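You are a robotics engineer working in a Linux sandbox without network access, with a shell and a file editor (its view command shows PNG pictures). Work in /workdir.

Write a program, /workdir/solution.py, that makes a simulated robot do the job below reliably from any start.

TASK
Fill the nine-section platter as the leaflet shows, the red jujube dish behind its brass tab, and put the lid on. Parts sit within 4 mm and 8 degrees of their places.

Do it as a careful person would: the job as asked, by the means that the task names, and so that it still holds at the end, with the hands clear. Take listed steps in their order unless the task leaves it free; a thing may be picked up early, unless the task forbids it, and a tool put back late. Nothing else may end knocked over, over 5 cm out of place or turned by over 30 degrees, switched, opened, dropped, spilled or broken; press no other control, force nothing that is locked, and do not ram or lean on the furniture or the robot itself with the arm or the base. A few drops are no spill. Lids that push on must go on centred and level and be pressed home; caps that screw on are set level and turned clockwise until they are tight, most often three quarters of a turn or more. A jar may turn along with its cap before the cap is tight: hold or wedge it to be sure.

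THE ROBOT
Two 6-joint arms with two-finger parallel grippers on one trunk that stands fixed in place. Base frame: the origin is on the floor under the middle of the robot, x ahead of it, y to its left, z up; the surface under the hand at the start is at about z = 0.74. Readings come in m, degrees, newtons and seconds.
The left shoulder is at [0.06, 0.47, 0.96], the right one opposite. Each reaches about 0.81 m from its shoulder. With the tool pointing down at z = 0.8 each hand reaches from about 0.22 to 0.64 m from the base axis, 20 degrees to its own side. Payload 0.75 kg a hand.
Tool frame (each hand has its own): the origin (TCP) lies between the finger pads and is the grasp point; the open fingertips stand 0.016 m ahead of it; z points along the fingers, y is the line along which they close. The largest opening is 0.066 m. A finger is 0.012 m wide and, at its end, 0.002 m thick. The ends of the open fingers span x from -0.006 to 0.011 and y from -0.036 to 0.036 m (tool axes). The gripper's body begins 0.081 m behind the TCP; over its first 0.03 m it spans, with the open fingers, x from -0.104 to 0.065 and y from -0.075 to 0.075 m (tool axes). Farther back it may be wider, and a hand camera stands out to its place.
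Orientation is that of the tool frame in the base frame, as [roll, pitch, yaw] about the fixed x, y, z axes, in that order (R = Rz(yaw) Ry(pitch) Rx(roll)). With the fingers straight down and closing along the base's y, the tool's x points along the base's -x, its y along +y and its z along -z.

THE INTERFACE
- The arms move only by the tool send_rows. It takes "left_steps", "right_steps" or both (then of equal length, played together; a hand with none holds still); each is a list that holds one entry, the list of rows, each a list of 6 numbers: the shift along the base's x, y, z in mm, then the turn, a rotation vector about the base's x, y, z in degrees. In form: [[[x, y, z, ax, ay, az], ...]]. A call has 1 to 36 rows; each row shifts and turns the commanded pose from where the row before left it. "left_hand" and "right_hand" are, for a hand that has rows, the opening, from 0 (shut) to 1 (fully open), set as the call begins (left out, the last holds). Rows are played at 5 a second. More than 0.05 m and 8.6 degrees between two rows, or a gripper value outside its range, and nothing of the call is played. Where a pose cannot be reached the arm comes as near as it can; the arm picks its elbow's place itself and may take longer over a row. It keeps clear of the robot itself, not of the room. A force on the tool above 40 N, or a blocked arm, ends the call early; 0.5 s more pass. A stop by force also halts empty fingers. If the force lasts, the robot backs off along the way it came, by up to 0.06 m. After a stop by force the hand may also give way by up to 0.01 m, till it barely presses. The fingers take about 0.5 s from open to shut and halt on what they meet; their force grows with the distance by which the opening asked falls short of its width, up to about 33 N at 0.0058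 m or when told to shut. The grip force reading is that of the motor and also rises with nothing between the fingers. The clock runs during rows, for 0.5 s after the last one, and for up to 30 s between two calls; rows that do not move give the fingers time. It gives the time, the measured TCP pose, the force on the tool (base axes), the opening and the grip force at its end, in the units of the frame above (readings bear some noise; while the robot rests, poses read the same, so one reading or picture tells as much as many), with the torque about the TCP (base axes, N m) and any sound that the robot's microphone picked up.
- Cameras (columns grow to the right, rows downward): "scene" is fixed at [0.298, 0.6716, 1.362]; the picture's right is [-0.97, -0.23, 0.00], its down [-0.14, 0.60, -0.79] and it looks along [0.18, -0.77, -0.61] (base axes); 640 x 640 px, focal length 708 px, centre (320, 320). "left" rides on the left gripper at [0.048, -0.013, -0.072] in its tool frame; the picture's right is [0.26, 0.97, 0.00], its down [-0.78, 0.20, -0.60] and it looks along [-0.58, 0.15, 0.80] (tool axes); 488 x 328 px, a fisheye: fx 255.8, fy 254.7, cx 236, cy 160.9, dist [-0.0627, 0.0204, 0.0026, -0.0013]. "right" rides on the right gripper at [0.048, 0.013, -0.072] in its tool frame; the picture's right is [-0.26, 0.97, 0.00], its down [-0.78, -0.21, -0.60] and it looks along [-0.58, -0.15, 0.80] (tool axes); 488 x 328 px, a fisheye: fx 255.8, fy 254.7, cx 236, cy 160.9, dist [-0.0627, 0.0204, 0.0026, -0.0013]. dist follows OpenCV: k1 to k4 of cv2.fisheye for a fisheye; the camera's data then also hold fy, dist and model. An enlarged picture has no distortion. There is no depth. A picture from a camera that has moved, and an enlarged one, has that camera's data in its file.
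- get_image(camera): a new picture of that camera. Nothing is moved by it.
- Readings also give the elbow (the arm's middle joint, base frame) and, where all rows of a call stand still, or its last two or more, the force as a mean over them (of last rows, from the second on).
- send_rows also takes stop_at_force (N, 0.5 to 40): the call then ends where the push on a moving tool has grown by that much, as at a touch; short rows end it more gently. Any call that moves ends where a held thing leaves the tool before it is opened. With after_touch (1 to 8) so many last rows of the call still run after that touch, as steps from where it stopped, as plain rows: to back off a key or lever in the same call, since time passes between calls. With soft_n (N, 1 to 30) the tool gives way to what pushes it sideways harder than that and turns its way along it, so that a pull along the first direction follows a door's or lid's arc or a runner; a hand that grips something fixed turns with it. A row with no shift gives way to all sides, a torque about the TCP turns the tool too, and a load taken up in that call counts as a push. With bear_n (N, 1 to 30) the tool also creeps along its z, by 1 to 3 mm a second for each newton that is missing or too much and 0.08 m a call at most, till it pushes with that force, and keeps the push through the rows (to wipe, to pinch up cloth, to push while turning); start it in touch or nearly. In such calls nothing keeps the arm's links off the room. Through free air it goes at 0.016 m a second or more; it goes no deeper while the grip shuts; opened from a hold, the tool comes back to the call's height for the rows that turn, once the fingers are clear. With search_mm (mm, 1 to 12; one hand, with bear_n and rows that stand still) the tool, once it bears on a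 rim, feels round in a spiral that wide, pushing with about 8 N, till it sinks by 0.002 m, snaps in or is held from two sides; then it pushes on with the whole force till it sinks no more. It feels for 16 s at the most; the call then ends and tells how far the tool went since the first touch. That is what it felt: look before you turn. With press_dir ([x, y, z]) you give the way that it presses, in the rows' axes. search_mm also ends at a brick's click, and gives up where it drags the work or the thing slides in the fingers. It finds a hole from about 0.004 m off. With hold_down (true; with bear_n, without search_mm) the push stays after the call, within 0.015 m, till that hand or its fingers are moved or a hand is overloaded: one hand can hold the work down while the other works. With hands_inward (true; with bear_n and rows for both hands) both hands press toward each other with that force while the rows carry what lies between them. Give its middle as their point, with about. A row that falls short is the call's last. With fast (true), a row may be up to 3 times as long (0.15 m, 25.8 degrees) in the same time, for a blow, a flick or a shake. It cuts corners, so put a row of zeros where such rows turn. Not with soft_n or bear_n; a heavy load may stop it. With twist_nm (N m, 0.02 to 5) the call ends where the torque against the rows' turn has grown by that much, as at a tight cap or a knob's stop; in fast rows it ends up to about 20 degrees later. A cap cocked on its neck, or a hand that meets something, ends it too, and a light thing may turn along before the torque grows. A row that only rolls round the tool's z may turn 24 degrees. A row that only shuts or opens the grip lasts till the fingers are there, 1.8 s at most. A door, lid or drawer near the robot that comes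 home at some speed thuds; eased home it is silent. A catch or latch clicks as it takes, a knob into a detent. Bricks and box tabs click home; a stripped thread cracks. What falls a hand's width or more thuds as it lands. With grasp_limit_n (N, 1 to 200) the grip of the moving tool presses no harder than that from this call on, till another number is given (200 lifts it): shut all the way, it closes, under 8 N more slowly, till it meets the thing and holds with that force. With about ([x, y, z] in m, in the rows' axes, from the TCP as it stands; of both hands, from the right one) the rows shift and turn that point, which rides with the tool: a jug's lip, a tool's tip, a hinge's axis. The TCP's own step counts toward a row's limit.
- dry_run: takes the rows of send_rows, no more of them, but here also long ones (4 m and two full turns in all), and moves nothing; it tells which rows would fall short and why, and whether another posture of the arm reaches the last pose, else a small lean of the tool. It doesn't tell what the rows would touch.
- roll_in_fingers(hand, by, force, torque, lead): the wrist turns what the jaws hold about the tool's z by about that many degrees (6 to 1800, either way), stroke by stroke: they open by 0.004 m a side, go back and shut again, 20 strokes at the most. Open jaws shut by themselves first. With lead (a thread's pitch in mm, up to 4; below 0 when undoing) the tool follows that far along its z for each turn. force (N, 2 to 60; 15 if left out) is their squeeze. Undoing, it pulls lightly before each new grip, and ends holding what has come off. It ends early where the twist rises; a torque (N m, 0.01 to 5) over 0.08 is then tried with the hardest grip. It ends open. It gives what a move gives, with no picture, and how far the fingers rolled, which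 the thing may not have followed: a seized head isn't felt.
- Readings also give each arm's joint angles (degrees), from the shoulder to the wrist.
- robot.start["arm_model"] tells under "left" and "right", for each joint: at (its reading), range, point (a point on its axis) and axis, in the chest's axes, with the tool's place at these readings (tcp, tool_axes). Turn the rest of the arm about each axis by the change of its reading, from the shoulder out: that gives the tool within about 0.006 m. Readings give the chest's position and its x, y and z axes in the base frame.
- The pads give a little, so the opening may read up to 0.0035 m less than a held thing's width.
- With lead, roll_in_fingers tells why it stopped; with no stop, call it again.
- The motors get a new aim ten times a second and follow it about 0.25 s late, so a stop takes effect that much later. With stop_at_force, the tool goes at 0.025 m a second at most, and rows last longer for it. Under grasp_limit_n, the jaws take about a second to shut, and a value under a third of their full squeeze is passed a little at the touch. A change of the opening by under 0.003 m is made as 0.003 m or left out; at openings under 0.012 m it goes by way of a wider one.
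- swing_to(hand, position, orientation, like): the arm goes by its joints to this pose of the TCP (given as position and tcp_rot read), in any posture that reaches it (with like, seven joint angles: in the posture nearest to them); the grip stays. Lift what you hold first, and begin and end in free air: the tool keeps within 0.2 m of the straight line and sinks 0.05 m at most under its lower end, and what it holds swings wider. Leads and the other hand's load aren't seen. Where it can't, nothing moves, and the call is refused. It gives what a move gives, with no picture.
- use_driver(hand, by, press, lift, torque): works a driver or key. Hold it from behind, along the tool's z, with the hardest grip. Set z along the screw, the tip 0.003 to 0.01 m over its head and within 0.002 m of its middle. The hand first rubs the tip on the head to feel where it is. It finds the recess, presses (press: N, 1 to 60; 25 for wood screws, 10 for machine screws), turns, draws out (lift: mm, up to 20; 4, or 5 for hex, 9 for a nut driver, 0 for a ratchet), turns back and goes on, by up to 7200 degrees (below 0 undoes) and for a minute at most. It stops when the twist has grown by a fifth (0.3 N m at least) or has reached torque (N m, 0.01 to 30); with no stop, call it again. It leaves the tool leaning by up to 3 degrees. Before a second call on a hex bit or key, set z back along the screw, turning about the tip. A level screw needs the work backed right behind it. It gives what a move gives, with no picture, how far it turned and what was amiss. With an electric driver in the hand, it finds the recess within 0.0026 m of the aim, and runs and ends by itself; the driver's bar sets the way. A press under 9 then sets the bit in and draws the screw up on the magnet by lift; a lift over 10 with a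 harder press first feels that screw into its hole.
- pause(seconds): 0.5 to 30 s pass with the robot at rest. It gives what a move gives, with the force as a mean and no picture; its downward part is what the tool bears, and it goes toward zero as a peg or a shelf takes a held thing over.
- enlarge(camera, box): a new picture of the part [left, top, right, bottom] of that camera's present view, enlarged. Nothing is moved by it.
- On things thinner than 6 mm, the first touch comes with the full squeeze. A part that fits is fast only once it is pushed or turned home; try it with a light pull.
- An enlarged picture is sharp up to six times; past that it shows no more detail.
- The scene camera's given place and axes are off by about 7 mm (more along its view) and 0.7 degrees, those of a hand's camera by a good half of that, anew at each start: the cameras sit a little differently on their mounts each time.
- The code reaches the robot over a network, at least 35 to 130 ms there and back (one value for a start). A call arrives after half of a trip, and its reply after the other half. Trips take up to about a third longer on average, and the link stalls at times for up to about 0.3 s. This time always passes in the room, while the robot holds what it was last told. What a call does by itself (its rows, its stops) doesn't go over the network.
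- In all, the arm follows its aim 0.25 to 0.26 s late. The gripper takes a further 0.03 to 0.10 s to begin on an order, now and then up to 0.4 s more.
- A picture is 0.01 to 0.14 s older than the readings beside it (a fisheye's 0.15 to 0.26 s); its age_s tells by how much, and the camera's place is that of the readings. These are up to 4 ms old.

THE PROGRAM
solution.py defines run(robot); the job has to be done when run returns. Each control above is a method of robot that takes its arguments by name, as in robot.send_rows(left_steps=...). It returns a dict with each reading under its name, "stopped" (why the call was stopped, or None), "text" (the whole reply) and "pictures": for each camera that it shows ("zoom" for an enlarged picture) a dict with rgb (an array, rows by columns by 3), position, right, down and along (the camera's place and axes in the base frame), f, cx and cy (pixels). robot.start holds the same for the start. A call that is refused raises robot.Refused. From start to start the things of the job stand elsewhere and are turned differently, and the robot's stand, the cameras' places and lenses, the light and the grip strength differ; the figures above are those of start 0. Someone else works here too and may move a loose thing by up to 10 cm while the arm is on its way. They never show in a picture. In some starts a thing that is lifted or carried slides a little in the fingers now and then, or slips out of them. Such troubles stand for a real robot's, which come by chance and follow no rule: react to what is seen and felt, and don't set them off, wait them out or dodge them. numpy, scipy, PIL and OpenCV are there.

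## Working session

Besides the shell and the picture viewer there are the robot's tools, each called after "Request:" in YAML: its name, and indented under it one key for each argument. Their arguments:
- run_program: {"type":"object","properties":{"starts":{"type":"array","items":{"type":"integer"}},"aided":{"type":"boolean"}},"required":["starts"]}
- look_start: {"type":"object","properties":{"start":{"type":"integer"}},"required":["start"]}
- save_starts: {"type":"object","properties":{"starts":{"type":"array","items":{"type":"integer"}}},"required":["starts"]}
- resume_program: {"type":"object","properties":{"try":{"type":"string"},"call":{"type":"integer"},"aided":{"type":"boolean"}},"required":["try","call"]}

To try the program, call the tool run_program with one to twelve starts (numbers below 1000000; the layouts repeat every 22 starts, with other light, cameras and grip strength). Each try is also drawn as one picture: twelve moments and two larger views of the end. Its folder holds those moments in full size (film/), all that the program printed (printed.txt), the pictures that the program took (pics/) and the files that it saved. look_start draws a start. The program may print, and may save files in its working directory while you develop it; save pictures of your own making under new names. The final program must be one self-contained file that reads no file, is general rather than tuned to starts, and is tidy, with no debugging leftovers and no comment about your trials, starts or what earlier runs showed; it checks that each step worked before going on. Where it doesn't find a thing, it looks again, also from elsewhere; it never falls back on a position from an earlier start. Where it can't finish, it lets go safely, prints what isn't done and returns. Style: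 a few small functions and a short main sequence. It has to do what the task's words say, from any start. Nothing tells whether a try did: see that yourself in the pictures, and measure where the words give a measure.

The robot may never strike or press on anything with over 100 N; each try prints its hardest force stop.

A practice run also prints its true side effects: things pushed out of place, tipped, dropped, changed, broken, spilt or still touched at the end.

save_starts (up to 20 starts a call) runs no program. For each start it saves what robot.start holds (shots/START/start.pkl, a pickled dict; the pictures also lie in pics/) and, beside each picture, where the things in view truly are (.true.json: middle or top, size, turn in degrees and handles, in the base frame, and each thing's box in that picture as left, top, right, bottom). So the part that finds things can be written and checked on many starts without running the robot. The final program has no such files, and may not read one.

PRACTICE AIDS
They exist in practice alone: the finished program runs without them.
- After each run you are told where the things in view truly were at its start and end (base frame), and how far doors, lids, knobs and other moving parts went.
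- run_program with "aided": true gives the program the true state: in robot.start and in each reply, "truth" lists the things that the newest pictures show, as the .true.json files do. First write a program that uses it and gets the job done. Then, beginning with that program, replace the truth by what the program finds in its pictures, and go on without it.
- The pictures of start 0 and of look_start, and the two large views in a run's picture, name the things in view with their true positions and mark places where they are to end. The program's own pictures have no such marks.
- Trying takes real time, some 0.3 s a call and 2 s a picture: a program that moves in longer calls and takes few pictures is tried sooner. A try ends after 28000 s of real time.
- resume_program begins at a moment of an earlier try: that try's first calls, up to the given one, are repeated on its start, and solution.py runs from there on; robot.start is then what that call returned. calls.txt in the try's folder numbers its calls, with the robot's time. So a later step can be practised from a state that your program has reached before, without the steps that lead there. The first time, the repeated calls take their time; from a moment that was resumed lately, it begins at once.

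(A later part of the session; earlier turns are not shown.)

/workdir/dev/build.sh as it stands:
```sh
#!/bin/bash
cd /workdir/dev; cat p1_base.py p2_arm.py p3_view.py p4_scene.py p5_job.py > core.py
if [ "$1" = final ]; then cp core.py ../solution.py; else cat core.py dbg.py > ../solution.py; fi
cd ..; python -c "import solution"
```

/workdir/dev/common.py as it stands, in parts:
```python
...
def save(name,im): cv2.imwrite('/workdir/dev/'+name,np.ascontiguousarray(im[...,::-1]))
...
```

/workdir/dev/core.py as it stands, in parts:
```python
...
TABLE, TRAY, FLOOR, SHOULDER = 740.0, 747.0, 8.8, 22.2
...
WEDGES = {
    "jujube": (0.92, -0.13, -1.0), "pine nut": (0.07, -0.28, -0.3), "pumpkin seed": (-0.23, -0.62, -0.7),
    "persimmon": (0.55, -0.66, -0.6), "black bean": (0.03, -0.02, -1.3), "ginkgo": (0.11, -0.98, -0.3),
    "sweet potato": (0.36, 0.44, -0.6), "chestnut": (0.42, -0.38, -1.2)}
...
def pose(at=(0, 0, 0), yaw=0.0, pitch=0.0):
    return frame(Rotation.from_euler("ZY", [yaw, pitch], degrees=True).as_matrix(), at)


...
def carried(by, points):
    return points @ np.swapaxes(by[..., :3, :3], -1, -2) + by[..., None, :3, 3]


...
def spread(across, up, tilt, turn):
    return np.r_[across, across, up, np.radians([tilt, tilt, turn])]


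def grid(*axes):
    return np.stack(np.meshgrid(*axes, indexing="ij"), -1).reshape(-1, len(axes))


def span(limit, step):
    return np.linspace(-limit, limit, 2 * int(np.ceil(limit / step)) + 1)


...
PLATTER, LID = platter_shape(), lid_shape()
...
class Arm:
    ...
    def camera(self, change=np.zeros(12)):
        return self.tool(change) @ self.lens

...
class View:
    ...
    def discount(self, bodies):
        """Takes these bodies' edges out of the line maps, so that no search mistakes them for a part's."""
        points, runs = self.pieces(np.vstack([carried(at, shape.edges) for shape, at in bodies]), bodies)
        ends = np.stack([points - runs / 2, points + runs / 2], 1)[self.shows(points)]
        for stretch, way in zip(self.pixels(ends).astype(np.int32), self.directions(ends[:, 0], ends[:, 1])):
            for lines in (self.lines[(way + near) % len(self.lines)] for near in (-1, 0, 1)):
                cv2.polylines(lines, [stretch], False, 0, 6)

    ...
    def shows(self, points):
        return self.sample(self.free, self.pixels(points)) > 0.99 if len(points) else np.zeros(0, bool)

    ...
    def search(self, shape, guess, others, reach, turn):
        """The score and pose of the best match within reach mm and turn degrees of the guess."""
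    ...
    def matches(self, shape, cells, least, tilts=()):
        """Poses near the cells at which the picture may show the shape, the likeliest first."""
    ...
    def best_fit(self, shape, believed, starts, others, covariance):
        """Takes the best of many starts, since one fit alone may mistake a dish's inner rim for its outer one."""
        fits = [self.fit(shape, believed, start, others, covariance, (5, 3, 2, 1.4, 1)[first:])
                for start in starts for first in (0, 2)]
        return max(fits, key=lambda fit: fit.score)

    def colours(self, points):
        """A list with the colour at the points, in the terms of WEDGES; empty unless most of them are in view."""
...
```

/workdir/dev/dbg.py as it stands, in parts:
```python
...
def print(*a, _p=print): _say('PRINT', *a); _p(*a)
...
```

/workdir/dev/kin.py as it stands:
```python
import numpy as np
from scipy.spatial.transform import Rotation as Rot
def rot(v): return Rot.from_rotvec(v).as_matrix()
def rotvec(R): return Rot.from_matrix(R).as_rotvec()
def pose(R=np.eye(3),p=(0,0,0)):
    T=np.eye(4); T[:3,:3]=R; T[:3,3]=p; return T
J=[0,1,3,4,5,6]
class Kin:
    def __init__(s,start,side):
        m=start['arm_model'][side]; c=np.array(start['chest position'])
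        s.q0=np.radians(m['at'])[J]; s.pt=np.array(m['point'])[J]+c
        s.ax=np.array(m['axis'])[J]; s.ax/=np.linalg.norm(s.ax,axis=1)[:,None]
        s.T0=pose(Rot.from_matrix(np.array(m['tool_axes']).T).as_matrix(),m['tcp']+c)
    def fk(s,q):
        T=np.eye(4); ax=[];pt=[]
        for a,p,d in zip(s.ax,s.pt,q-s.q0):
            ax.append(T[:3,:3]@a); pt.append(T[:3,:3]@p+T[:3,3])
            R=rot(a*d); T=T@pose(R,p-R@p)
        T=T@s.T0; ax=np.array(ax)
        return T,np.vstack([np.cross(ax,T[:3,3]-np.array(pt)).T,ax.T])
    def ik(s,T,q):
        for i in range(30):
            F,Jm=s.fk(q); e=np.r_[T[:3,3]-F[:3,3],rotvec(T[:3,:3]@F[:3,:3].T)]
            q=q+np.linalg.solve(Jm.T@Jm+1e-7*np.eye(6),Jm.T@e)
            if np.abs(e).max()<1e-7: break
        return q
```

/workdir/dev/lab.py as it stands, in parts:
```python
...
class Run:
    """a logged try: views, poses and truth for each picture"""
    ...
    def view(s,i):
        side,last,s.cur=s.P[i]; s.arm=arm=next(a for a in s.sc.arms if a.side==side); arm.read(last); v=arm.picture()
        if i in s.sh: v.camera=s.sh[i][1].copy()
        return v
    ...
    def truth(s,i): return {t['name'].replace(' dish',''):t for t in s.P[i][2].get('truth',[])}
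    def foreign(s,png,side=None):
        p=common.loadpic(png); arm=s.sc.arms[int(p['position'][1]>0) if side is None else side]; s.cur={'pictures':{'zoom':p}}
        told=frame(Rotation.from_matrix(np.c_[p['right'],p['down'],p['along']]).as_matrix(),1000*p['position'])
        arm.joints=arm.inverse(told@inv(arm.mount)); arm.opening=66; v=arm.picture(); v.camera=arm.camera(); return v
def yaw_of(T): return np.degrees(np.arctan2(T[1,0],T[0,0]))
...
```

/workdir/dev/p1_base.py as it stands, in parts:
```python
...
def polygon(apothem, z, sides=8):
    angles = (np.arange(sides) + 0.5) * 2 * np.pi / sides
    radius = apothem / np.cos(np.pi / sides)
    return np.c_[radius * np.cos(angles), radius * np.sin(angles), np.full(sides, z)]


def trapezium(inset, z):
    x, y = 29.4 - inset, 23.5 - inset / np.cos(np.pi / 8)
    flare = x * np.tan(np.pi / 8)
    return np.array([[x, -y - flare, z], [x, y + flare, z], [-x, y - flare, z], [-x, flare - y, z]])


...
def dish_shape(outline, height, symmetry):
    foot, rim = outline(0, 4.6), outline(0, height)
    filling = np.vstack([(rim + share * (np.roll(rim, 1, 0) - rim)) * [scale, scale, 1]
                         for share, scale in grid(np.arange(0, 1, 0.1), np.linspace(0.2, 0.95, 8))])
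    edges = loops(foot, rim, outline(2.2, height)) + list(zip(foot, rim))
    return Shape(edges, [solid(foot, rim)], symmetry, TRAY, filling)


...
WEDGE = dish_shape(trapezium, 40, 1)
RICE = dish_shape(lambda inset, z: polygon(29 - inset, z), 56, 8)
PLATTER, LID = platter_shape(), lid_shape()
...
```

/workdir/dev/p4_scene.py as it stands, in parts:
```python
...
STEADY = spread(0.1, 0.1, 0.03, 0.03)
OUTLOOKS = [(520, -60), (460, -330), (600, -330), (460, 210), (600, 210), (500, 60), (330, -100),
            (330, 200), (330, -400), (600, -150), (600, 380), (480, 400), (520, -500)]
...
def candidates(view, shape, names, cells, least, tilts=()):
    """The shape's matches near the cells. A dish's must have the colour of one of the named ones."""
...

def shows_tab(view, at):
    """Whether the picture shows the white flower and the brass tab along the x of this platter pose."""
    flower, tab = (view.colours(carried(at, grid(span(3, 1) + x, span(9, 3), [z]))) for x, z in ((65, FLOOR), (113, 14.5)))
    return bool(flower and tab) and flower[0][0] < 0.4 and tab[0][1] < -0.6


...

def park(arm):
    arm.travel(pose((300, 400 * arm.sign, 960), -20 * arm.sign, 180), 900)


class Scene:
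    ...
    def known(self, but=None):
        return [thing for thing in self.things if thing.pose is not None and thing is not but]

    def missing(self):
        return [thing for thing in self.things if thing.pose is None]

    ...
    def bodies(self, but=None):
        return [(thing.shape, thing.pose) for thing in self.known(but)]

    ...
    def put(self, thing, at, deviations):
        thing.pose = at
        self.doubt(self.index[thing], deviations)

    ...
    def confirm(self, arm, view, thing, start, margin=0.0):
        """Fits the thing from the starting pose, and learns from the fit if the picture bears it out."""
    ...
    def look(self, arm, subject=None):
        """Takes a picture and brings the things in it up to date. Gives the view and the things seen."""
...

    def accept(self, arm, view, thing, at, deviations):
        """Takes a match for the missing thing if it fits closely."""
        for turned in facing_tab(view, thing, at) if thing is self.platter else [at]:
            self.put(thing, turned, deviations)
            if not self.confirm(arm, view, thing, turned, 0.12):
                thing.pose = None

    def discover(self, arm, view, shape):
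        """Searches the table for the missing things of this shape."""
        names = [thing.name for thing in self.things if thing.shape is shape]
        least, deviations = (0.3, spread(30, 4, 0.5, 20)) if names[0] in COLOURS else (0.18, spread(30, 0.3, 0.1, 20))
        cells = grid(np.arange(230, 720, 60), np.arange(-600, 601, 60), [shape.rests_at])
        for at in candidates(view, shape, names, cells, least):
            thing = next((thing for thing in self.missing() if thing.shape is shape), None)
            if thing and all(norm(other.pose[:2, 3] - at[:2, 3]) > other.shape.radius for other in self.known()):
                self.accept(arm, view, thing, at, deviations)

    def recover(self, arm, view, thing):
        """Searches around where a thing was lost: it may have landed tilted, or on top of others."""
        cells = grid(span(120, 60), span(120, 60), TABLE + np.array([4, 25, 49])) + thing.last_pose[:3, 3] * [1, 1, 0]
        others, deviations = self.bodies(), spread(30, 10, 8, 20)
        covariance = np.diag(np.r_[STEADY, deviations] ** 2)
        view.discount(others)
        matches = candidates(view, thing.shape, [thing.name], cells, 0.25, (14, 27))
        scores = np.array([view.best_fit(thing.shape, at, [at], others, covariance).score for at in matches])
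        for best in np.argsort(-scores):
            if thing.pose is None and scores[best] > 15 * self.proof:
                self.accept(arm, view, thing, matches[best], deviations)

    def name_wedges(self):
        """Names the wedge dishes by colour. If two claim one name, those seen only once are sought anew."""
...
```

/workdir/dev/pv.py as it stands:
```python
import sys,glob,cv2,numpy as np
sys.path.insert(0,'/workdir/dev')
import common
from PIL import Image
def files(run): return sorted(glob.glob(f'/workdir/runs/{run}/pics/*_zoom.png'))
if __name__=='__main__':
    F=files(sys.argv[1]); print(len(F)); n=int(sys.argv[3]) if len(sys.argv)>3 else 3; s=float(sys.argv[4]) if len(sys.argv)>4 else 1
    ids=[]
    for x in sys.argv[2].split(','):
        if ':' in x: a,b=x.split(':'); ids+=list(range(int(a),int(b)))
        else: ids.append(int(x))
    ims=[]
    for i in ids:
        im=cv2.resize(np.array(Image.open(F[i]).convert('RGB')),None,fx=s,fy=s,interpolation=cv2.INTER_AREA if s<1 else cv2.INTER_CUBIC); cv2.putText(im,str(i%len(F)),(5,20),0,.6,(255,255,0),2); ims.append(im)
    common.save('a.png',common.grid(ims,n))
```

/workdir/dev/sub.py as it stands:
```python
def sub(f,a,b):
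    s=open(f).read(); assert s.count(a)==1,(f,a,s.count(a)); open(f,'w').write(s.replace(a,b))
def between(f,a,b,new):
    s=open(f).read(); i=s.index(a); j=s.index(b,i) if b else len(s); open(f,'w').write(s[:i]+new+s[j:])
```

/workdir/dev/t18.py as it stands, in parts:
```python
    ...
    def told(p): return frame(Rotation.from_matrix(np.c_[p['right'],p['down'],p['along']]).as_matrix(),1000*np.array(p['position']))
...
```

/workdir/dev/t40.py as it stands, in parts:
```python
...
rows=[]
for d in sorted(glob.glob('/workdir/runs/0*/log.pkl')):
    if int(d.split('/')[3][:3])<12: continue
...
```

Request:
run_program:
  starts: [113,114,115,116,117,118,119,120,121,122,123,124]
  aided: true

```text
start 113: the program ran to its end; ended at 846 s after 361 calls; force stops 0; side effects: none; picture: runs/022_start113/film.png
truly, at the start (base frame, m): eight-sided platter middle [0.531, -0.037, 0.757], turned -86.0 degrees; jujube dish middle [0.525, 0.16, 0.767], turned -87.0 degrees; pine nut dish middle [0.535, -0.242, 0.767], turned -92.0 degrees; pumpkin seed dish middle [0.431, 0.27, 0.767], turned -88.0 degrees; persimmon dish middle [0.441, -0.246, 0.767], turned -85.0 degrees; black bean dish middle [0.636, 0.278, 0.767], turned -50.0 degrees; ginkgo dish middle [0.431, 0.16, 0.767], turned -88.0 degrees; sweet potato dish middle [0.613, -0.222, 0.767], turned 82.0 degrees; chestnut dish middle [0.525, 0.27, 0.767], turned -94.0 degrees; rice sweet dish middle [0.619, 0.16, 0.775], turned -88.0 degrees; platter lid middle [0.52, -0.425, 0.779], turned -90.0 degrees; slim dish tray middle [0.535, -0.242, 0.745], turned -88.0 degrees; wide dish tray middle [0.525, 0.215, 0.745], turned -90.0 degrees
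truly, at the end (base frame, m): eight-sided platter middle [0.534, -0.038, 0.757], turned -84.0 degrees; jujube dish middle [0.479, -0.044, 0.769], turned -85.0 degrees; pine nut dish middle [0.501, -0.086, 0.769], turned -39.0 degrees; pumpkin seed dish middle [0.547, -0.101, 0.769], turned 6.0 degrees; persimmon dish middle [0.59, -0.078, 0.769], turned 51.0 degrees; black bean dish middle [0.605, -0.032, 0.769], turned 96.0 degrees; ginkgo dish middle [0.581, 0.011, 0.769], turned 141.0 degrees; chestnut dish middle [0.493, 0.004, 0.769], turned -129.0 degrees; rice sweet dish middle [0.541, -0.037, 0.777], turned -129.0 degrees; platter lid middle [0.543, -0.037, 0.801], turned 96.0 degrees; slim dish tray middle [0.535, -0.242, 0.745], turned -88.0 degrees; wide dish tray middle [0.525, 0.215, 0.745], turned -90.0 degrees
calls 361 pics 111 cpu 163

start 114: the program ran to its end; ended at 1012 s after 385 calls; force stops 0; side effects: none; picture: runs/022_start114/film.png
truly, at the start (base frame, m): eight-sided platter middle [0.533, -0.051, 0.757], turned -90.0 degrees; jujube dish middle [0.529, 0.161, 0.767], turned -82.0 degrees; pine nut dish middle [0.525, -0.23, 0.767], turned -94.0 degrees; pumpkin seed dish middle [0.426, 0.263, 0.767], turned -83.0 degrees; persimmon dish middle [0.431, -0.23, 0.767], turned -87.0 degrees; black bean dish middle [0.613, 0.279, 0.767], turned -89.0 degrees; ginkgo dish middle [0.435, 0.153, 0.767], turned -83.0 degrees; sweet potato dish middle [0.628, -0.256, 0.767], turned -116.0 degrees; chestnut dish middle [0.52, 0.271, 0.767], turned -89.0 degrees; rice sweet dish middle [0.623, 0.169, 0.775], turned -83.0 degrees; platter lid middle [0.52, -0.425, 0.779], turned -90.0 degrees; slim dish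 tray middle [0.525, -0.23, 0.745], turned -90.0 degrees; wide dish tray middle [0.524, 0.216, 0.745], turned -85.0 degrees
truly, at the end (base frame, m): eight-sided platter middle [0.54, -0.051, 0.757], turned -89.0 degrees; jujube dish middle [0.485, -0.052, 0.769], turned -89.0 degrees; pumpkin seed dish middle [0.547, -0.115, 0.769], turned 1.0 degrees; persimmon dish middle [0.592, -0.095, 0.769], turned 46.0 degrees; black bean dish middle [0.611, -0.051, 0.769], turned 91.0 degrees; ginkgo dish middle [0.591, -0.006, 0.769], turned 136.0 degrees; chestnut dish middle [0.501, -0.007, 0.769], turned -134.0 degrees; rice sweet dish middle [0.547, -0.051, 0.777], turned -134.0 degrees; platter lid middle [0.549, -0.051, 0.801], turned 91.0 degrees; wide dish tray middle [0.524, 0.216, 0.745], turned -85.0 degrees; slim dish tray middle [0.525, -0.23, 0.745], turned -90.0 degrees
Trying again: the platter is nowhere to be seen.
Trying again: the platter is nowhere to be seen.
calls 385 pics 127 cpu 243

start 115: the program ran to its end; ended at 760 s after 333 calls; force stops 0; side effects: none; picture: runs/022_start115/film.png
truly, at the start (base frame, m): eight-sided platter middle [0.526, -0.036, 0.757], turned -89.0 degrees; jujube dish middle [0.527, 0.164, 0.767], turned -83.0 degrees; pine nut dish middle [0.528, -0.226, 0.767], turned -97.0 degrees; pumpkin seed dish middle [0.426, 0.268, 0.767], turned -84.0 degrees; persimmon dish middle [0.434, -0.221, 0.767], turned -90.0 degrees; black bean dish middle [0.614, 0.28, 0.767], turned -90.0 degrees; ginkgo dish middle [0.434, 0.158, 0.767], turned -84.0 degrees; sweet potato dish middle [0.637, -0.249, 0.767], turned -94.0 degrees; chestnut dish middle [0.52, 0.274, 0.767], turned -90.0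 degrees; rice sweet dish middle [0.621, 0.171, 0.775], turned -84.0 degrees; platter lid middle [0.538, -0.419, 0.779], turned -85.0 degrees; slim dish tray middle [0.528, -0.226, 0.745], turned -93.0 degrees; wide dish tray middle [0.524, 0.219, 0.745], turned -86.0 degrees
truly, at the end (base frame, m): eight-sided platter middle [0.532, -0.035, 0.757], turned -87.0 degrees; jujube dish middle [0.477, -0.037, 0.769], turned -87.0 degrees; persimmon dish middle [0.586, -0.078, 0.769], turned 48.0 degrees; black bean dish middle [0.603, -0.032, 0.769], turned 93.0 degrees; ginkgo dish middle [0.582, 0.013, 0.769], turned 138.0 degrees; sweet potato dish middle [0.537, 0.029, 0.769], turned -177.0 degrees; chestnut dish middle [0.493, 0.009, 0.769], turned -132.0 degrees; rice sweet dish middle [0.54, -0.035, 0.777], turned -132.0 degrees; platter lid middle [0.542, -0.035, 0.801], turned 93.0 degrees; wide dish tray middle [0.524, 0.219, 0.745], turned -86.0 degrees; slim dish tray middle [0.529, -0.226, 0.745], turned -93.0 degrees
Trying again: the jujube is not where it should be.
calls 333 pics 108 cpu 163

start 116: the program ran to its end; ended at 876 s after 361 calls; force stops 0; side effects: none; picture: runs/022_start116/film.png
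truly, at the start (base frame, m): eight-sided platter middle [0.563, -0.099, 0.757], turned -89.0 degrees; jujube dish middle [0.565, 0.107, 0.767], turned -91.0 degrees; pine nut dish middle [0.575, -0.28, 0.767], turned -94.0 degrees; pumpkin seed dish middle [0.481, 0.22, 0.767], turned -88.0 degrees; persimmon dish middle [0.481, -0.28, 0.767], turned -87.0 degrees; black bean dish middle [0.669, 0.22, 0.767], turned -94.0 degrees; ginkgo dish middle [0.479, 0.097, 0.767], turned 79.0 degrees; sweet potato dish middle [0.669, -0.28, 0.767], turned -87.0 degrees; chestnut dish middle [0.575, 0.22, 0.767], turned -94.0 degrees; rice sweet dish middle [0.669, 0.11, 0.775], turned -88.0 degrees; platter lid middle [0.567, -0.476, 0.779], turned -84.0 degrees; wide dish tray middle [0.575, 0.165, 0.745], turned -90.0 degrees; slim dish tray middle [0.575, -0.28, 0.745], turned -90.0 degrees
truly, at the end (base frame, m): eight-sided platter middle [0.571, -0.096, 0.757], turned -85.0 degrees; jujube dish middle [0.516, -0.101, 0.769], turned -85.0 degrees; pine nut dish middle [0.538, -0.144, 0.769], turned -40.0 degrees; pumpkin seed dish middle [0.583, -0.158, 0.769], turned 5.0 degrees; persimmon dish middle [0.628, -0.136, 0.769], turned 50.0 degrees; black bean dish middle [0.642, -0.09, 0.769], turned 94.0 degrees; ginkgo dish middle [0.62, -0.047, 0.769], turned 139.0 degrees; chestnut dish middle [0.53, -0.055, 0.769], turned -129.0 degrees; rice sweet dish middle [0.579, -0.096, 0.777], turned -130.0 degrees; platter lid middle [0.58, -0.096, 0.801], turned 95.0 degrees; slim dish tray middle [0.575, -0.28, 0.745], turned -90.0 degrees; wide dish tray middle [0.575, 0.165, 0.745], turned -90.0 degrees
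Trying again: the rice sweet is nowhere to be seen.
calls 361 pics 116 cpu 170

start 117: the program ran to its end; ended at 843 s after 368 calls; force stops 0; side effects: none; picture: runs/022_start117/film.png
truly, at the start (base frame, m): eight-sided platter middle [0.532, -0.046, 0.757], turned -92.0 degrees; jujube dish middle [0.525, 0.16, 0.767], turned -87.0 degrees; pine nut dish middle [0.508, -0.234, 0.767], turned -92.0 degrees; pumpkin seed dish middle [0.431, 0.27, 0.767], turned -88.0 degrees; persimmon dish middle [0.414, -0.236, 0.767], turned -85.0 degrees; black bean dish middle [0.619, 0.27, 0.767], turned -94.0 degrees; ginkgo dish middle [0.431, 0.16, 0.767], turned -88.0 degrees; sweet potato dish middle [0.602, -0.231, 0.767], turned -85.0 degrees; chestnut dish middle [0.525, 0.27, 0.767], turned -94.0 degrees; rice sweet dish middle [0.619, 0.16, 0.775], turned -88.0 degrees; platter lid middle [0.552, -0.425, 0.779], turned -89.0 degrees; wide dish tray middle [0.525, 0.215, 0.745], turned -90.0 degrees; slim dish tray middle [0.508, -0.234, 0.745], turned -88.0 degrees
truly, at the end (base frame, m): eight-sided platter middle [0.541, -0.049, 0.757], turned -91.0 degrees; jujube dish middle [0.485, -0.048, 0.769], turned -91.0 degrees; pine nut dish middle [0.503, -0.093, 0.769], turned -46.0 degrees; pumpkin seed dish middle [0.547, -0.112, 0.769], turned -1.0 degrees; persimmon dish middle [0.592, -0.095, 0.769], turned 44.0 degrees; black bean dish middle [0.612, -0.05, 0.769], turned 89.0 degrees; ginkgo dish middle [0.594, -0.006, 0.769], turned 134.0 degrees; rice sweet dish middle [0.548, -0.049, 0.777], turned -46.0 degrees; platter lid middle [0.55, -0.05, 0.801], turned 89.0 degrees; slim dish tray middle [0.508,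 -0.234, 0.745], turned -88.0 degrees; wide dish tray middle [0.525, 0.215, 0.745], turned -90.0 degrees
Trying again: the pumpkin seed is not where it should be.
Trying again: the left arm stopped: stopped in row 7 (left hand): the held thing left the tool; the commanded pose is now the measured one.
calls 368 pics 115 cpu 174

start 118: the program ran to its end; ended at 744 s after 317 calls; force stops 0; side effects: none; picture: runs/022_start118/film.png
truly, at the start (base frame, m): eight-sided platter middle [0.56, 0.01, 0.757], turned -90.0 degrees; jujube dish middle [0.572, 0.207, 0.767], turned -91.0 degrees; pine nut dish middle [0.558, -0.181, 0.767], turned -89.0 degrees; pumpkin seed dish middle [0.485, 0.322, 0.767], turned -92.0 degrees; persimmon dish middle [0.465, -0.189, 0.767], turned -82.0 degrees; black bean dish middle [0.673, 0.311, 0.767], turned -98.0 degrees; ginkgo dish middle [0.478, 0.213, 0.767], turned -92.0 degrees; sweet potato dish middle [0.652, -0.173, 0.767], turned -82.0 degrees; chestnut dish middle [0.579, 0.317, 0.767], turned -98.0 degrees; rice sweet dish middle [0.666, 0.201, 0.775], turned -92.0 degrees; platter lid middle [0.607, -0.375, 0.779], turned -91.0 degrees; slim dish tray middle [0.558, -0.181, 0.745], turned -85.0 degrees
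truly, at the end (base frame, m): eight-sided platter middle [0.569, 0.007, 0.757], turned -90.0 degrees; pumpkin seed dish middle [0.576, -0.057, 0.769], turned 0.0 degrees; black bean dish middle [0.639, 0.007, 0.769], turned 90.0 degrees; ginkgo dish middle [0.621, 0.051, 0.769], turned 135.0 degrees; rice sweet dish middle [0.576, 0.008, 0.777], turned 180.0 degrees; platter lid middle [0.578, 0.007, 0.801], turned -45.0 degrees; wide dish tray middle [0.576, 0.262, 0.745], turned -94.0 degrees; slim dish tray middle [0.558, -0.181, 0.745], turned -85.0 degrees
calls 317 pics 103 cpu 148

start 119: the program ran to its end; ended at 754 s after 320 calls; force stops 0; side effects: none; picture: runs/022_start119/film.png
truly, at the start (base frame, m): eight-sided platter middle [0.533, -0.035, 0.757], turned -86.0 degrees; jujube dish middle [0.525, 0.16, 0.767], turned -87.0 degrees; pine nut dish middle [0.537, -0.23, 0.767], turned -93.0 degrees; pumpkin seed dish middle [0.431, 0.27, 0.767], turned -88.0 degrees; persimmon dish middle [0.437, -0.244, 0.767], turned -178.0 degrees; black bean dish middle [0.619, 0.27, 0.767], turned -94.0 degrees; ginkgo dish middle [0.431, 0.16, 0.767], turned -88.0 degrees; sweet potato dish middle [0.631, -0.229, 0.767], turned -86.0 degrees; chestnut dish middle [0.525, 0.27, 0.767], turned -94.0 degrees; rice sweet dish middle [0.619, 0.16, 0.775], turned -88.0 degrees; platter lid middle [0.52, -0.425, 0.779], turned -90.0 degrees; slim dish tray middle [0.537, -0.23, 0.745], turned -89.0 degrees; wide dish tray middle [0.525, 0.215, 0.745], turned -90.0 degrees
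truly, at the end (base frame, m): eight-sided platter middle [0.537, -0.034, 0.757], turned -85.0 degrees; jujube dish middle [0.482, -0.039, 0.769], turned -85.0 degrees; pumpkin seed dish middle [0.55, -0.098, 0.769], turned 5.0 degrees; persimmon dish middle [0.593, -0.075, 0.769], turned 50.0 degrees; black bean dish middle [0.607, -0.029, 0.769], turned 95.0 degrees; ginkgo dish middle [0.585, 0.014, 0.769], turned 139.0 degrees; chestnut dish middle [0.497, 0.008, 0.769], turned -130.0 degrees; rice sweet dish middle [0.545, -0.034, 0.777], turned -85.0 degrees; platter lid middle [0.547, -0.034, 0.801], turned 95.0 degrees; slim dish tray middle [0.537, -0.23, 0.745], turned -89.0 degrees; wide dish tray middle [0.525, 0.215, 0.745], turned -90.0 degrees
Trying again: the rice sweet is not where it should be.
calls 320 pics 107 cpu 159

start 120: the program ran to its end; ended at 778 s after 340 calls; force stops 0; side effects: none; picture: runs/022_start120/film.png
truly, at the start (base frame, m): eight-sided platter middle [0.51, -0.04, 0.757], turned -90.0 degrees; jujube dish middle [0.523, 0.155, 0.767], turned -88.0 degrees; pine nut dish middle [0.496, -0.222, 0.767], turned -95.0 degrees; pumpkin seed dish middle [0.431, 0.267, 0.767], turned -89.0 degrees; persimmon dish middle [0.402, -0.22, 0.767], turned -88.0 degrees; black bean dish middle [0.619, 0.264, 0.767], turned -95.0 degrees; ginkgo dish middle [0.429, 0.157, 0.767], turned -89.0 degrees; sweet potato dish middle [0.606, -0.214, 0.767], turned -144.0 degrees; chestnut dish middle [0.525, 0.265, 0.767], turned -95.0 degrees; rice sweet dish middle [0.617, 0.154, 0.775], turned -89.0 degrees; platter lid middle [0.506, -0.42, 0.779], turned -80.0 degrees; slim dish tray middle [0.497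, -0.222, 0.745], turned -91.0 degrees; wide dish tray middle [0.524, 0.21, 0.745], turned -91.0 degrees
truly, at the end (base frame, m): eight-sided platter middle [0.516, -0.039, 0.757], turned -89.0 degrees; jujube dish middle [0.461, -0.04, 0.769], turned -89.0 degrees; pine nut dish middle [0.48, -0.084, 0.769], turned -44.0 degrees; pumpkin seed dish middle [0.525, -0.103, 0.769], turned 1.0 degrees; persimmon dish middle [0.569, -0.083, 0.769], turned 46.0 degrees; black bean dish middle [0.587, -0.038, 0.769], turned 91.0 degrees; ginkgo dish middle [0.567, 0.007, 0.769], turned 136.0 degrees; rice sweet dish middle [0.524, -0.039, 0.777], turned -44.0 degrees; platter lid middle [0.526, -0.04, 0.801], turned 91.0 degrees; slim dish tray middle [0.497, -0.221, 0.745], turned -91.0 degrees; wide dish tray middle [0.524, 0.21, 0.745], turned -91.0 degrees
calls 340 pics 107 cpu 166

start 121: the program ran to its end; ended at 786 s after 342 calls; force stops 0; side effects: none; picture: runs/022_start121/film.png
truly, at the start (base frame, m): eight-sided platter middle [0.569, 0.005, 0.757], turned -91.0 degrees; jujube dish middle [0.578, 0.203, 0.767], turned -90.0 degrees; pine nut dish middle [0.575, -0.18, 0.767], turned -94.0 degrees; pumpkin seed dish middle [0.489, 0.317, 0.767], turned -91.0 degrees; persimmon dish middle [0.481, -0.18, 0.767], turned -87.0 degrees; black bean dish middle [0.676, 0.309, 0.767], turned -97.0 degrees; ginkgo dish middle [0.484, 0.207, 0.767], turned -91.0 degrees; sweet potato dish middle [0.665, -0.207, 0.767], turned 117.0 degrees; chestnut dish middle [0.583, 0.313, 0.767], turned -97.0 degrees; rice sweet dish middle [0.672, 0.199, 0.775], turned -91.0 degrees; platter lid middle [0.57, -0.375, 0.779],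 turned -90.0 degrees; slim dish tray middle [0.575, -0.18, 0.745], turned -90.0 degrees; wide dish tray middle [0.58, 0.258, 0.745], turned -93.0 degrees
truly, at the end (base frame, m): eight-sided platter middle [0.579, 0.002, 0.757], turned -89.0 degrees; jujube dish middle [0.523, 0.001, 0.769], turned -89.0 degrees; pine nut dish middle [0.542, -0.043, 0.769], turned -45.0 degrees; pumpkin seed dish middle [0.587, -0.061, 0.769], turned 1.0 degrees; persimmon dish middle [0.631, -0.043, 0.769], turned 45.0 degrees; black bean dish middle [0.649, 0.003, 0.769], turned 91.0 degrees; ginkgo dish middle [0.63, 0.047, 0.769], turned 135.0 degrees; chestnut dish middle [0.54, 0.046, 0.769], turned -134.0 degrees; rice sweet dish middle [0.586, 0.001, 0.777], turned -134.0 degrees; platter lid middle [0.588, 0.001, 0.801], turned 91.0 degrees; wide dish tray middle [0.58, 0.258, 0.745], turned -93.0 degrees; slim dish tray middle [0.575, -0.18, 0.745], turned -90.0 degrees
Trying again: the left hand does not get there.
Trying again: the chestnut is not where it should be.
Trying again: the sweet potato is not where it should be.
Trying again: the black bean is not where it should be.
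calls 342 pics 112 cpu 164

start 122: the program ran to its end; ended at 807 s after 354 calls; force stops 0; side effects: none; picture: runs/022_start122/film.png
truly, at the start (base frame, m): eight-sided platter middle [0.541, -0.047, 0.757], turned -91.0 degrees; jujube dish middle [0.531, 0.16, 0.767], turned -89.0 degrees; pine nut dish middle [0.525, -0.23, 0.767], turned -94.0 degrees; pumpkin seed dish middle [0.442, 0.274, 0.767], turned -90.0 degrees; persimmon dish middle [0.431, -0.23, 0.767], turned -87.0 degrees; black bean dish middle [0.63, 0.266, 0.767], turned -96.0 degrees; ginkgo dish middle [0.437, 0.164, 0.767], turned -90.0 degrees; sweet potato dish middle [0.619, -0.23, 0.767], turned -87.0 degrees; chestnut dish middle [0.536, 0.27, 0.767], turned -96.0 degrees; rice sweet dish middle [0.636, 0.146, 0.775], turned -153.0 degrees; platter lid middle [0.518, -0.419, 0.779], turned -93.0 degrees; wide dish tray middle [0.533, 0.215, 0.745], turned -92.0 degrees; slim dish tray middle [0.525, -0.23, 0.745], turned -90.0 degrees
truly, at the end (base frame, m): eight-sided platter middle [0.546, -0.046, 0.757], turned -91.0 degrees; jujube dish middle [0.49, -0.045, 0.769], turned -90.0 degrees; pine nut dish middle [0.507, -0.09, 0.769], turned -46.0 degrees; pumpkin seed dish middle [0.552, -0.11, 0.769], turned -1.0 degrees; persimmon dish middle [0.597, -0.092, 0.769], turned 44.0 degrees; black bean dish middle [0.616, -0.047, 0.769], turned 89.0 degrees; ginkgo dish middle [0.598, -0.002, 0.769], turned 134.0 degrees; chestnut dish middle [0.509, -0.001, 0.769], turned -135.0 degrees; rice sweet dish middle [0.553, -0.046, 0.777], turned -136.0 degrees; platter lid middle [0.555, -0.047, 0.801], turned 89.0 degrees; slim dish tray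 middle [0.525, -0.23, 0.745], turned -90.0 degrees; wide dish tray middle [0.533, 0.215, 0.745], turned -92.0 degrees
calls 354 pics 109 cpu 161

start 123: the program ran to its end; ended at 774 s after 345 calls; force stops 0; side effects: none; picture: runs/022_start123/film.png
truly, at the start (base frame, m): eight-sided platter middle [0.517, -0.04, 0.757], turned -88.0 degrees; jujube dish middle [0.525, 0.16, 0.767], turned -87.0 degrees; pine nut dish middle [0.499, -0.233, 0.767], turned -94.0 degrees; pumpkin seed dish middle [0.431, 0.27, 0.767], turned -88.0 degrees; persimmon dish middle [0.405, -0.233, 0.767], turned -87.0 degrees; black bean dish middle [0.634, 0.26, 0.767], turned -79.0 degrees; ginkgo dish middle [0.431, 0.16, 0.767], turned -88.0 degrees; sweet potato dish middle [0.593, -0.233, 0.767], turned -87.0 degrees; chestnut dish middle [0.525, 0.27, 0.767], turned -94.0 degrees; rice sweet dish middle [0.619, 0.16, 0.775], turned -88.0 degrees; platter lid middle [0.516, -0.427, 0.779], turned -88.0 degrees; slim dish tray middle [0.499, -0.233, 0.745], turned -90.0 degrees
truly, at the end (base frame, m): eight-sided platter middle [0.521, -0.043, 0.757], turned -87.0 degrees; jujube dish middle [0.466, -0.046, 0.769], turned -87.0 degrees; pumpkin seed dish middle [0.532, -0.105, 0.769], turned 3.0 degrees; black bean dish middle [0.592, -0.04, 0.769], turned 93.0 degrees; ginkgo dish middle [0.571, 0.004, 0.769], turned 138.0 degrees; chestnut dish middle [0.482, 0.0, 0.769], turned -132.0 degrees; rice sweet dish middle [0.529, -0.043, 0.777], turned -132.0 degrees; platter lid middle [0.531, -0.043, 0.801], turned 93.0 degrees; slim dish tray middle [0.499, -0.233, 0.745], turned -90.0 degrees; wide dish tray middle [0.525, 0.215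, 0.745], turned -90.0 degrees
calls 345 pics 110 cpu 166

start 124: the program ran to its end; ended at 846 s after 383 calls; force stops 0; side effects: none; picture: runs/022_start124/film.png
truly, at the start (base frame, m): eight-sided platter middle [0.568, 0.007, 0.757], turned -91.0 degrees; jujube dish middle [0.585, 0.204, 0.767], turned -84.0 degrees; pine nut dish middle [0.579, -0.175, 0.767], turned -93.0 degrees; pumpkin seed dish middle [0.486, 0.309, 0.767], turned -85.0 degrees; persimmon dish middle [0.485, -0.176, 0.767], turned -86.0 degrees; black bean dish middle [0.674, 0.318, 0.767], turned -91.0 degrees; ginkgo dish middle [0.491, 0.199, 0.767], turned -85.0 degrees; sweet potato dish middle [0.673, -0.174, 0.767], turned -86.0 degrees; chestnut dish middle [0.58, 0.314, 0.767], turned -91.0 degrees; rice sweet dish middle [0.679, 0.208, 0.775], turned -85.0 degrees; platter lid middle [0.599, -0.369, 0.779], turned -86.0 degrees; slim dish tray middle [0.579, -0.175, 0.745], turned -89.0 degrees
truly, at the end (base frame, m): eight-sided platter middle [0.575, 0.004, 0.757], turned -92.0 degrees; jujube dish middle [0.52, 0.005, 0.769], turned -92.0 degrees; pumpkin seed dish middle [0.58, -0.06, 0.769], turned -2.0 degrees; ginkgo dish middle [0.628, 0.047, 0.769], turned 133.0 degrees; sweet potato dish middle [0.584, 0.067, 0.769], turned 178.0 degrees; chestnut dish middle [0.539, 0.049, 0.769], turned -137.0 degrees; platter lid middle [0.584, 0.003, 0.801], turned 88.0 degrees; wide dish tray middle [0.583, 0.259, 0.745], turned -87.0 degrees; slim dish tray middle [0.582, -0.175, 0.745], turned -89.0 degrees
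Trying again: the right arm stopped: stopped in row 5 (right hand): the held thing left the tool; the commanded pose is now the measured one.
Trying again: the right arm stopped: stopped in row 6 (right hand): the held thing left the tool; the commanded pose is now the measured one.
calls 383 pics 112 cpu 161
```

```bash
cd /workdir/dev; python summ.py 022 0; cd ../runs; echo --114; grep -e 'discover.*plat' 022_start114/log.txt | cut -c1-100 | head -20;  echo --116; grep -e 'discover.*rice' 022_start116/log.txt | cut -c1-100; for s in 115 117 119 121; do echo --$s; grep -v -e ' hand' 022_start$s/log.txt | grep -v move | grep -B3 'PRINT Trying again: the .* \(not where\|does not\)' | cut -c1-170; done
```

```text
022_start113 calls 361 reseat 0 F23 truth 10 ok
022_start114 calls 385 reseat 0 F21 truth 10 ok
022_start115 calls 333 reseat 0 F23 truth 10 ok
022_start116 calls 361 reseat 0 F25 truth 10 ok
022_start117 calls 368 reseat 0 F19 truth 10 ok
022_start118 calls 317 reseat 0 F20 truth 10 ok
022_start119 calls 320 reseat 0 F23 truth 10 ok
022_start120 calls 340 reseat 0 F21 truth 10 ok
022_start121 calls 342 reseat 0 F21 truth 10 ok
022_start122 calls 354 reseat 0 F20 truth 10 ok
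022_start123 calls 345 reseat 0 F20 truth 10 ok
022_start124 calls 383 reseat 0 F20 truth 10 ok
--114
[87 p31] discover plat:1.00/64 missing 10
--116
[12 p4] discover !rice:0.90/7 missing 6
[48 p17] discover rice:0.93/6 missing 0
--115
[120 p38] PLAN jujube left at [530.6 162.2 746.1] turn 90 lean 10 seat tilt0
[124 p39] look left rice:0.99/30 gink:0.98/34 !juju:0.24/-21 EX!:0.22/-15+4,t0 |
[125 p40] look left rice:0.95/31 gink:0.98/32 !juju:0.21/-16 EX!:0.22/-16+2,t0 |
[129 p40] PRINT Trying again: the jujube is not where it should be.
--117
[63 p21] PLAN pumpkin seed left at [431.  275.6 747.5] turn -90 lean 0 spot [285. 120.] tilt0
[66 p22] look left ches:0.99/31 !pump:0.47/-2 EX!:0.47/-1+4,t0 |
[67 p23] look left ches:0.97/31 !pump:0.42/-4 EX!:0.46/-2+3,t0 |
[71 p23] PRINT Trying again: the pumpkin seed is not where it should be.
--119
[245 p84] PLAN rice sweet left at [620.8 150.5 746.1] turn -90 lean 24 seat tilt0
[247 p85] look left !rice:0.41/-10 EX!:0.39/-7+3,t0 |
[248 p86] look left !rice:0.38/-10 EX!:0.39/-9+1,t0 |
[252 p86] PRINT Trying again: the rice sweet is not where it should be.
--121
[139 p45] PLAN chestnut left at [569.9 320.7 745.2] turn -90 lean 0 seat tilt0
[141 p46] look left plat:0.95/24 gink:0.95/16 !ches:0.68/17 blac:0.90/16 EX!:0.64/20+1,t0 | plat err[-4.6  2.   0.1]-0
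[142 p47] look left plat:0.94/23 gink:0.96/16 !ches:0.67/19 blac:0.93/16 EX!:0.65/21+0,t0 | plat err[-4.4  1.8  0.2]-0
[146 p47] PRINT Trying again: the chestnut is not where it should be.
--
[174 p57] look right swee:0.75/25 EX:0.73/25+2,t0 | swee err[ 0.3 -5.4  0.7]113
[179 p58] look right !swee:0.59/14 EX!:0.61/15+0,t0 |
[180 p59] look right !swee:0.62/14 EX!:0.60/15+0,t0 |
[184 p59] PRINT Trying again: the sweet potato is not where it should be.
--
[246 p80] PLAN black bean left at [671.9 309.6 747. ] turn 180 lean 17 spot [315. 300.] tilt0
[248 p81] look left rice:0.98/22 !blac:0.22/-15 EX!:0.22/-15+4,t0 |
[249 p82] look left rice:0.98/22 !blac:0.20/-27 EX!:0.24/-20+4,t0 |
[253 p82] PRINT Trying again: the black bean is not where it should be.
```

```bash
cd /workdir/dev; cat > t47.py <<'EOF'
from lab import *
import eng
R=Run('022_start114')
for i in (2,3,4,5,15,31):
    v=R.view(i); v.camera=R.arm.camera(); cells=grid(np.arange(230,720,60),np.arange(-600,601,60),[TABLE])
    for at in v.matches(PLATTER,cells,0.1)[:1]:
        f=v.best_fit(PLATTER,at,[at],[],np.diag(np.r_[spread(8,8,2,3),spread(30,.3,.1,20)]**2))
        T=min((at@pose(yaw=45*k) for k in range(8)),key=lambda T:T[0,0])
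        print(i,at[:3,3],round(yaw_of(T)),round(v.search(PLATTER,at,[],1,.1)[0],2),round(f.share,2),round(f.score),[v.colours(carried(T,grid(span(3,1)+x,span(9,3),[z]))) for x,z in ((65,FLOOR),(113,14.5))])
common.save('a.png',common.grid([R.P[i][2]['pictures']['zoom']['rgb'][:300] for i in (2,4,31)],3))
# wrong yaws after discovery
n=0
for d in sorted(glob.glob('/workdir/runs/0*/log.pkl')):
    run=d.split('/')[3]
    if run[:3] not in('015','016','020','021','022'): continue
    s,C,sh=pickle.load(open(d,'rb')); P=[c[2] for c in C if c[0]=='enlarge']; tr={}; told=set()
    for x in sh[:34]:
        for t in P[x[0]].get('truth',[])+P[x[0]-1].get('truth',[]): tr[t['name']]=t
        for nm,T,ok in x[2]:
            k=(round(T[0,3]/60),round(T[1,3]/60))
            if nm not in WEDGES: continue
            c=[t for t in tr.values() if t['name'][:-5] in WEDGES and norm(1000*np.array(t['centre'][:2])-T[:2,3])<35]
            if c and c[0]['name'] not in told:
                told.add(c[0]['name']); n+=1; e=(yaw_of(T)-c[0]['yaw']+90+180)%360-180
                if abs(e)>25: print(run,x[0]-1,c[0]['name'],round(e),T[:2,3]-1000*np.array(c[0]['centre'][:2]))
print(n)
EOF
python t47.py
```

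```text
2 [533.56 -56.44 740.  ] -179 0.39 0.99 134 [[array([ 0.01, -0.01, -0.09], dtype=float32)], []]
3 [ 682. -176.  740.] -172 0.13 0.48 2 [[array([ 0.34, -0.37, -0.82], dtype=float32)], [array([ 0.32, -0.34, -0.74], dtype=float32)]]
4 [547.78 -52.89 740.  ] -179 0.41 0.99 134 [[array([-0.01,  0.  ,  0.18], dtype=float32)], []]
5 [502.   -64.57 740.  ] 180 0.25 0.99 59 [[array([ 0.39, -0.04, -1.91], dtype=float32)], [array([-0.08,  0.01, -0.13], dtype=float32)]]
15 [533.56 -56.44 740.  ] -179 0.39 1.0 134 [[array([ 0.  , -0.01, -0.09], dtype=float32)], []]
31 [520.86 -60.   740.  ] -178 0.31 1.0 61 [[array([0.01, 0.01, 0.06], dtype=float32)], [array([ 0.21, -0.85, -0.76], dtype=float32)]]
016_start33 2 sweet potato dish 113 [2.3  2.04]
022_start121 2 sweet potato dish 114 [ 3.69 -1.12]
022_start121 4 chestnut dish 114 [-11.64   4.46]
280
```

View /workdir/dev/a.png

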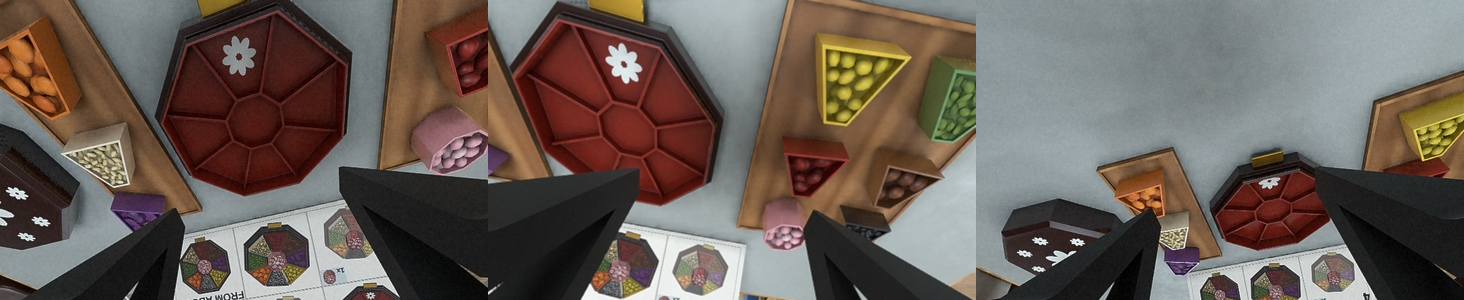

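```bash
cd /workdir/dev; cat > t48.py <<'EOF'
from lab import *
from multiprocessing import Pool
ang=np.radians(np.arange(0,360,20))
def work(run):
    R=Run(run); out=[]
    for i,x in R.sh.items():
        pl=[t for t in x[2] if t[0]=='platter' and t[2]]
        if len(x[3])!=len(PLATTER.edges) or not pl or x[1][2,3]<900 or R.view(i) is None or R.arm.opening<64: continue
        if any(t[0] in WEDGES and norm(t[1][:2,3]-pl[0][1][:2,3])<100 for t in x[2]): continue
        v=R.view(i); F=[]
        for k in range(8):
            T=pl[0][1]@pose(yaw=45*k)@pose((65.6,0,FLOOR)); c=[v.colours(carried(T,r*np.c_[np.cos(ang),np.sin(ang),0*ang])) for r in (8,21)]
            F.append([c[0][0][0],c[1][0][0],c[0][0][2]-c[1][0][2]] if all(c) else [np.nan]*3)
        out.append((run,i,np.array(F)))
    return out
if __name__=='__main__':
    runs=[d.split('/')[3] for d in sorted(glob.glob('/workdir/runs/0*/log.pkl')) if d.split('/')[3][:3] in('014','015','016','020','021','022')]
    with Pool(2) as p: O=[o for o in sum(p.map(work,runs,1),[]) if not(o[0]=='020_start105' and o[1]<10)]
    A=np.array([o[2] for o in O]); q=[0,1,5,50,95,99,100]; print(len(A))
    for n,B in (('petals r/g',A[...,0]),('ring-petals r/g',A[...,1]-A[...,0]),('brighter',A[...,2])): print(n,'true',np.nanpercentile(B[:,0],q),'other',np.nanpercentile(B[:,1:],q))
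EOF
python t48.py
```

```text
148
petals r/g true [-0.11 -0.1  -0.08 -0.03  0.    0.03  0.06] other [0.6  0.71 0.8  1.02 1.17 1.22 1.26]
ring-petals r/g true [0.62 0.65 0.73 0.91 1.02 1.03 1.03] other [-0.48 -0.29 -0.11  0.    0.19  0.32  0.45]
brighter true [1.14 1.15 1.18 1.28 1.41 1.48 1.52] other [-0.26 -0.12  0.01  0.14  0.36  0.43  0.51]
```

```bash
cd /workdir/dev; python - <<'EOF'
from sub import *
between('p4_scene.py','def shows_tab(','def park(','''def lookalikes(thing, at):
    """The poses among which a match may have picked the wrong one. A lost platter has hardly turned."""
    if thing.shape is WEDGE:
        return [at, at @ CORNER_SWAP, at @ inv(CORNER_SWAP)]
    if thing.name == "platter" and thing.last_pose is not None:
        return [max((at @ pose(yaw=45 * k) for k in range(8)), key=lambda turned: turned[:3, 0] @ thing.last_pose[:3, 0])]
    return [at]


def facing_tab(view, at):
    """The empty platter's pose turned so that x points to the tab. None unless the white flower behind the tab shows."""
    for turned in (at @ pose(yaw=45 * k) for k in range(8)):
        petals, around = (view.colours(carried(turned, polygon(radius, FLOOR, 18) + [65.6, 0, 0])) for radius in (8, 21))
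        if petals and around and petals[0][0] < 0.3 and petals[0][2] > around[0][2] + 0.8:
            return turned
    return None


''')
between('p4_scene.py','    def accept(self','    def discover(','''    def rating(self, view, shape, at, deviations):
        return view.best_fit(shape, at, [at], self.bodies(), np.diag(np.r_[STEADY, deviations] ** 2)).score

    def accept(self, arm, view, thing, match, deviations):
        """Takes a match for the missing thing if it fits closely."""
        at = max(lookalikes(thing, match), key=lambda at: self.rating(view, thing.shape, at, deviations))
        self.put(thing, at, deviations)
        if not self.confirm(arm, view, thing, at, 0.12):
            thing.pose = None
        elif thing.shape is PLATTER:
            thing.pose = facing_tab(view, thing.pose)

''')
between('p4_scene.py','        others, deviations = self.bodies(), spread(30, 10, 8, 20)','        for best in np.argsort','''        deviations = spread(30, 10, 8, 20)
        view.discount(self.bodies())
        matches = candidates(view, thing.shape, [thing.name], cells, 0.25, (14, 27))
        scores = np.array([self.rating(view, thing.shape, at, deviations) for at in matches])
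''')
sub('p4_scene.py','OUTLOOKS = [(520, -60),','OUTLOOKS = [(480, -50),')
sub('p1_base.py','RICE = dish_shape(','CORNER_SWAP = pose(trapezium(0, 0)[0], -112.5) @ pose(-trapezium(0, 0)[1])  # turned so, a wedge looks much the same\nRICE = dish_shape(')
EOF
./build.sh; cat > t49.py <<'EOF'
from lab import *
import sys
from multiprocessing import Pool
# replay the first survey's pictures with the present code
def work(run):
    R=Run(run); sc=R.sc; tr={}; n=None; flower=None
    for i in range(2,15):
        if R.P[i][1][R.P[i][0]+'_position'][2]<0.96: break
        R.view(i); arm=R.arm; view,_=sc.look(arm); tr.update(R.truth(i))
        for shape in dict.fromkeys(t.shape for t in sc.missing()):
            if shape is sc.platter.shape or sc.platter.pose is not None: sc.discover(arm,view,shape)
        sc.name_wedges()
        if flower is None and sc.platter.pose is not None: flower=i
        if not sc.missing(): n=i; break
    bad=[]
    for t in sc.known():
        x=tr.get({'platter':'eight-sided platter','lid':'platter lid'}.get(t.name,t.name))
        if not x: continue
        p=360/t.shape.symmetry if t is not sc.platter else 360; e=(yaw_of(t.pose)-x['yaw']+90+p/2)%p-p/2; d=norm(t.pose[:2,3]-1000*np.array(x['centre'][:2]))
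        if abs(e)>12 or d>25: bad.append((t.name,round(e),round(d)))
    return f"{run[4:]}:{flower},{n or 'miss '+str([t.name for t in sc.missing()])}"+(f' BAD{bad}' if bad else '')
if __name__=='__main__':
    runs=[d.split('/')[3] for d in sorted(glob.glob('/workdir/runs/0*/log.pkl')) if d.split('/')[3][:3] in sys.argv[1].split(',')]
    with Pool(2) as p: print('  '.join(p.map(work,runs,1)))
EOF
time python t49.py 016,020,021,022
```

```text
start18:2,8  start19:2,7  start20:2,11  start21:2,11  start23:2,7  start28:2,8  start30:2,7  start33:2,7  start102:2,7  start105:2,7  start108:2,11  start109:2,12  start108:2,11  start113:2,7  start114:2,7 BAD[('sweet potato', -111, 11)]  start115:2,7  start116:2,miss ['rice sweet']  start117:2,11  start118:2,7  start119:2,8  start120:2,11  start121:2,7  start122:2,7  start123:2,11  start124:2,7
real	6m3.263s
user	11m51.375s
sys	0m3.732s
```

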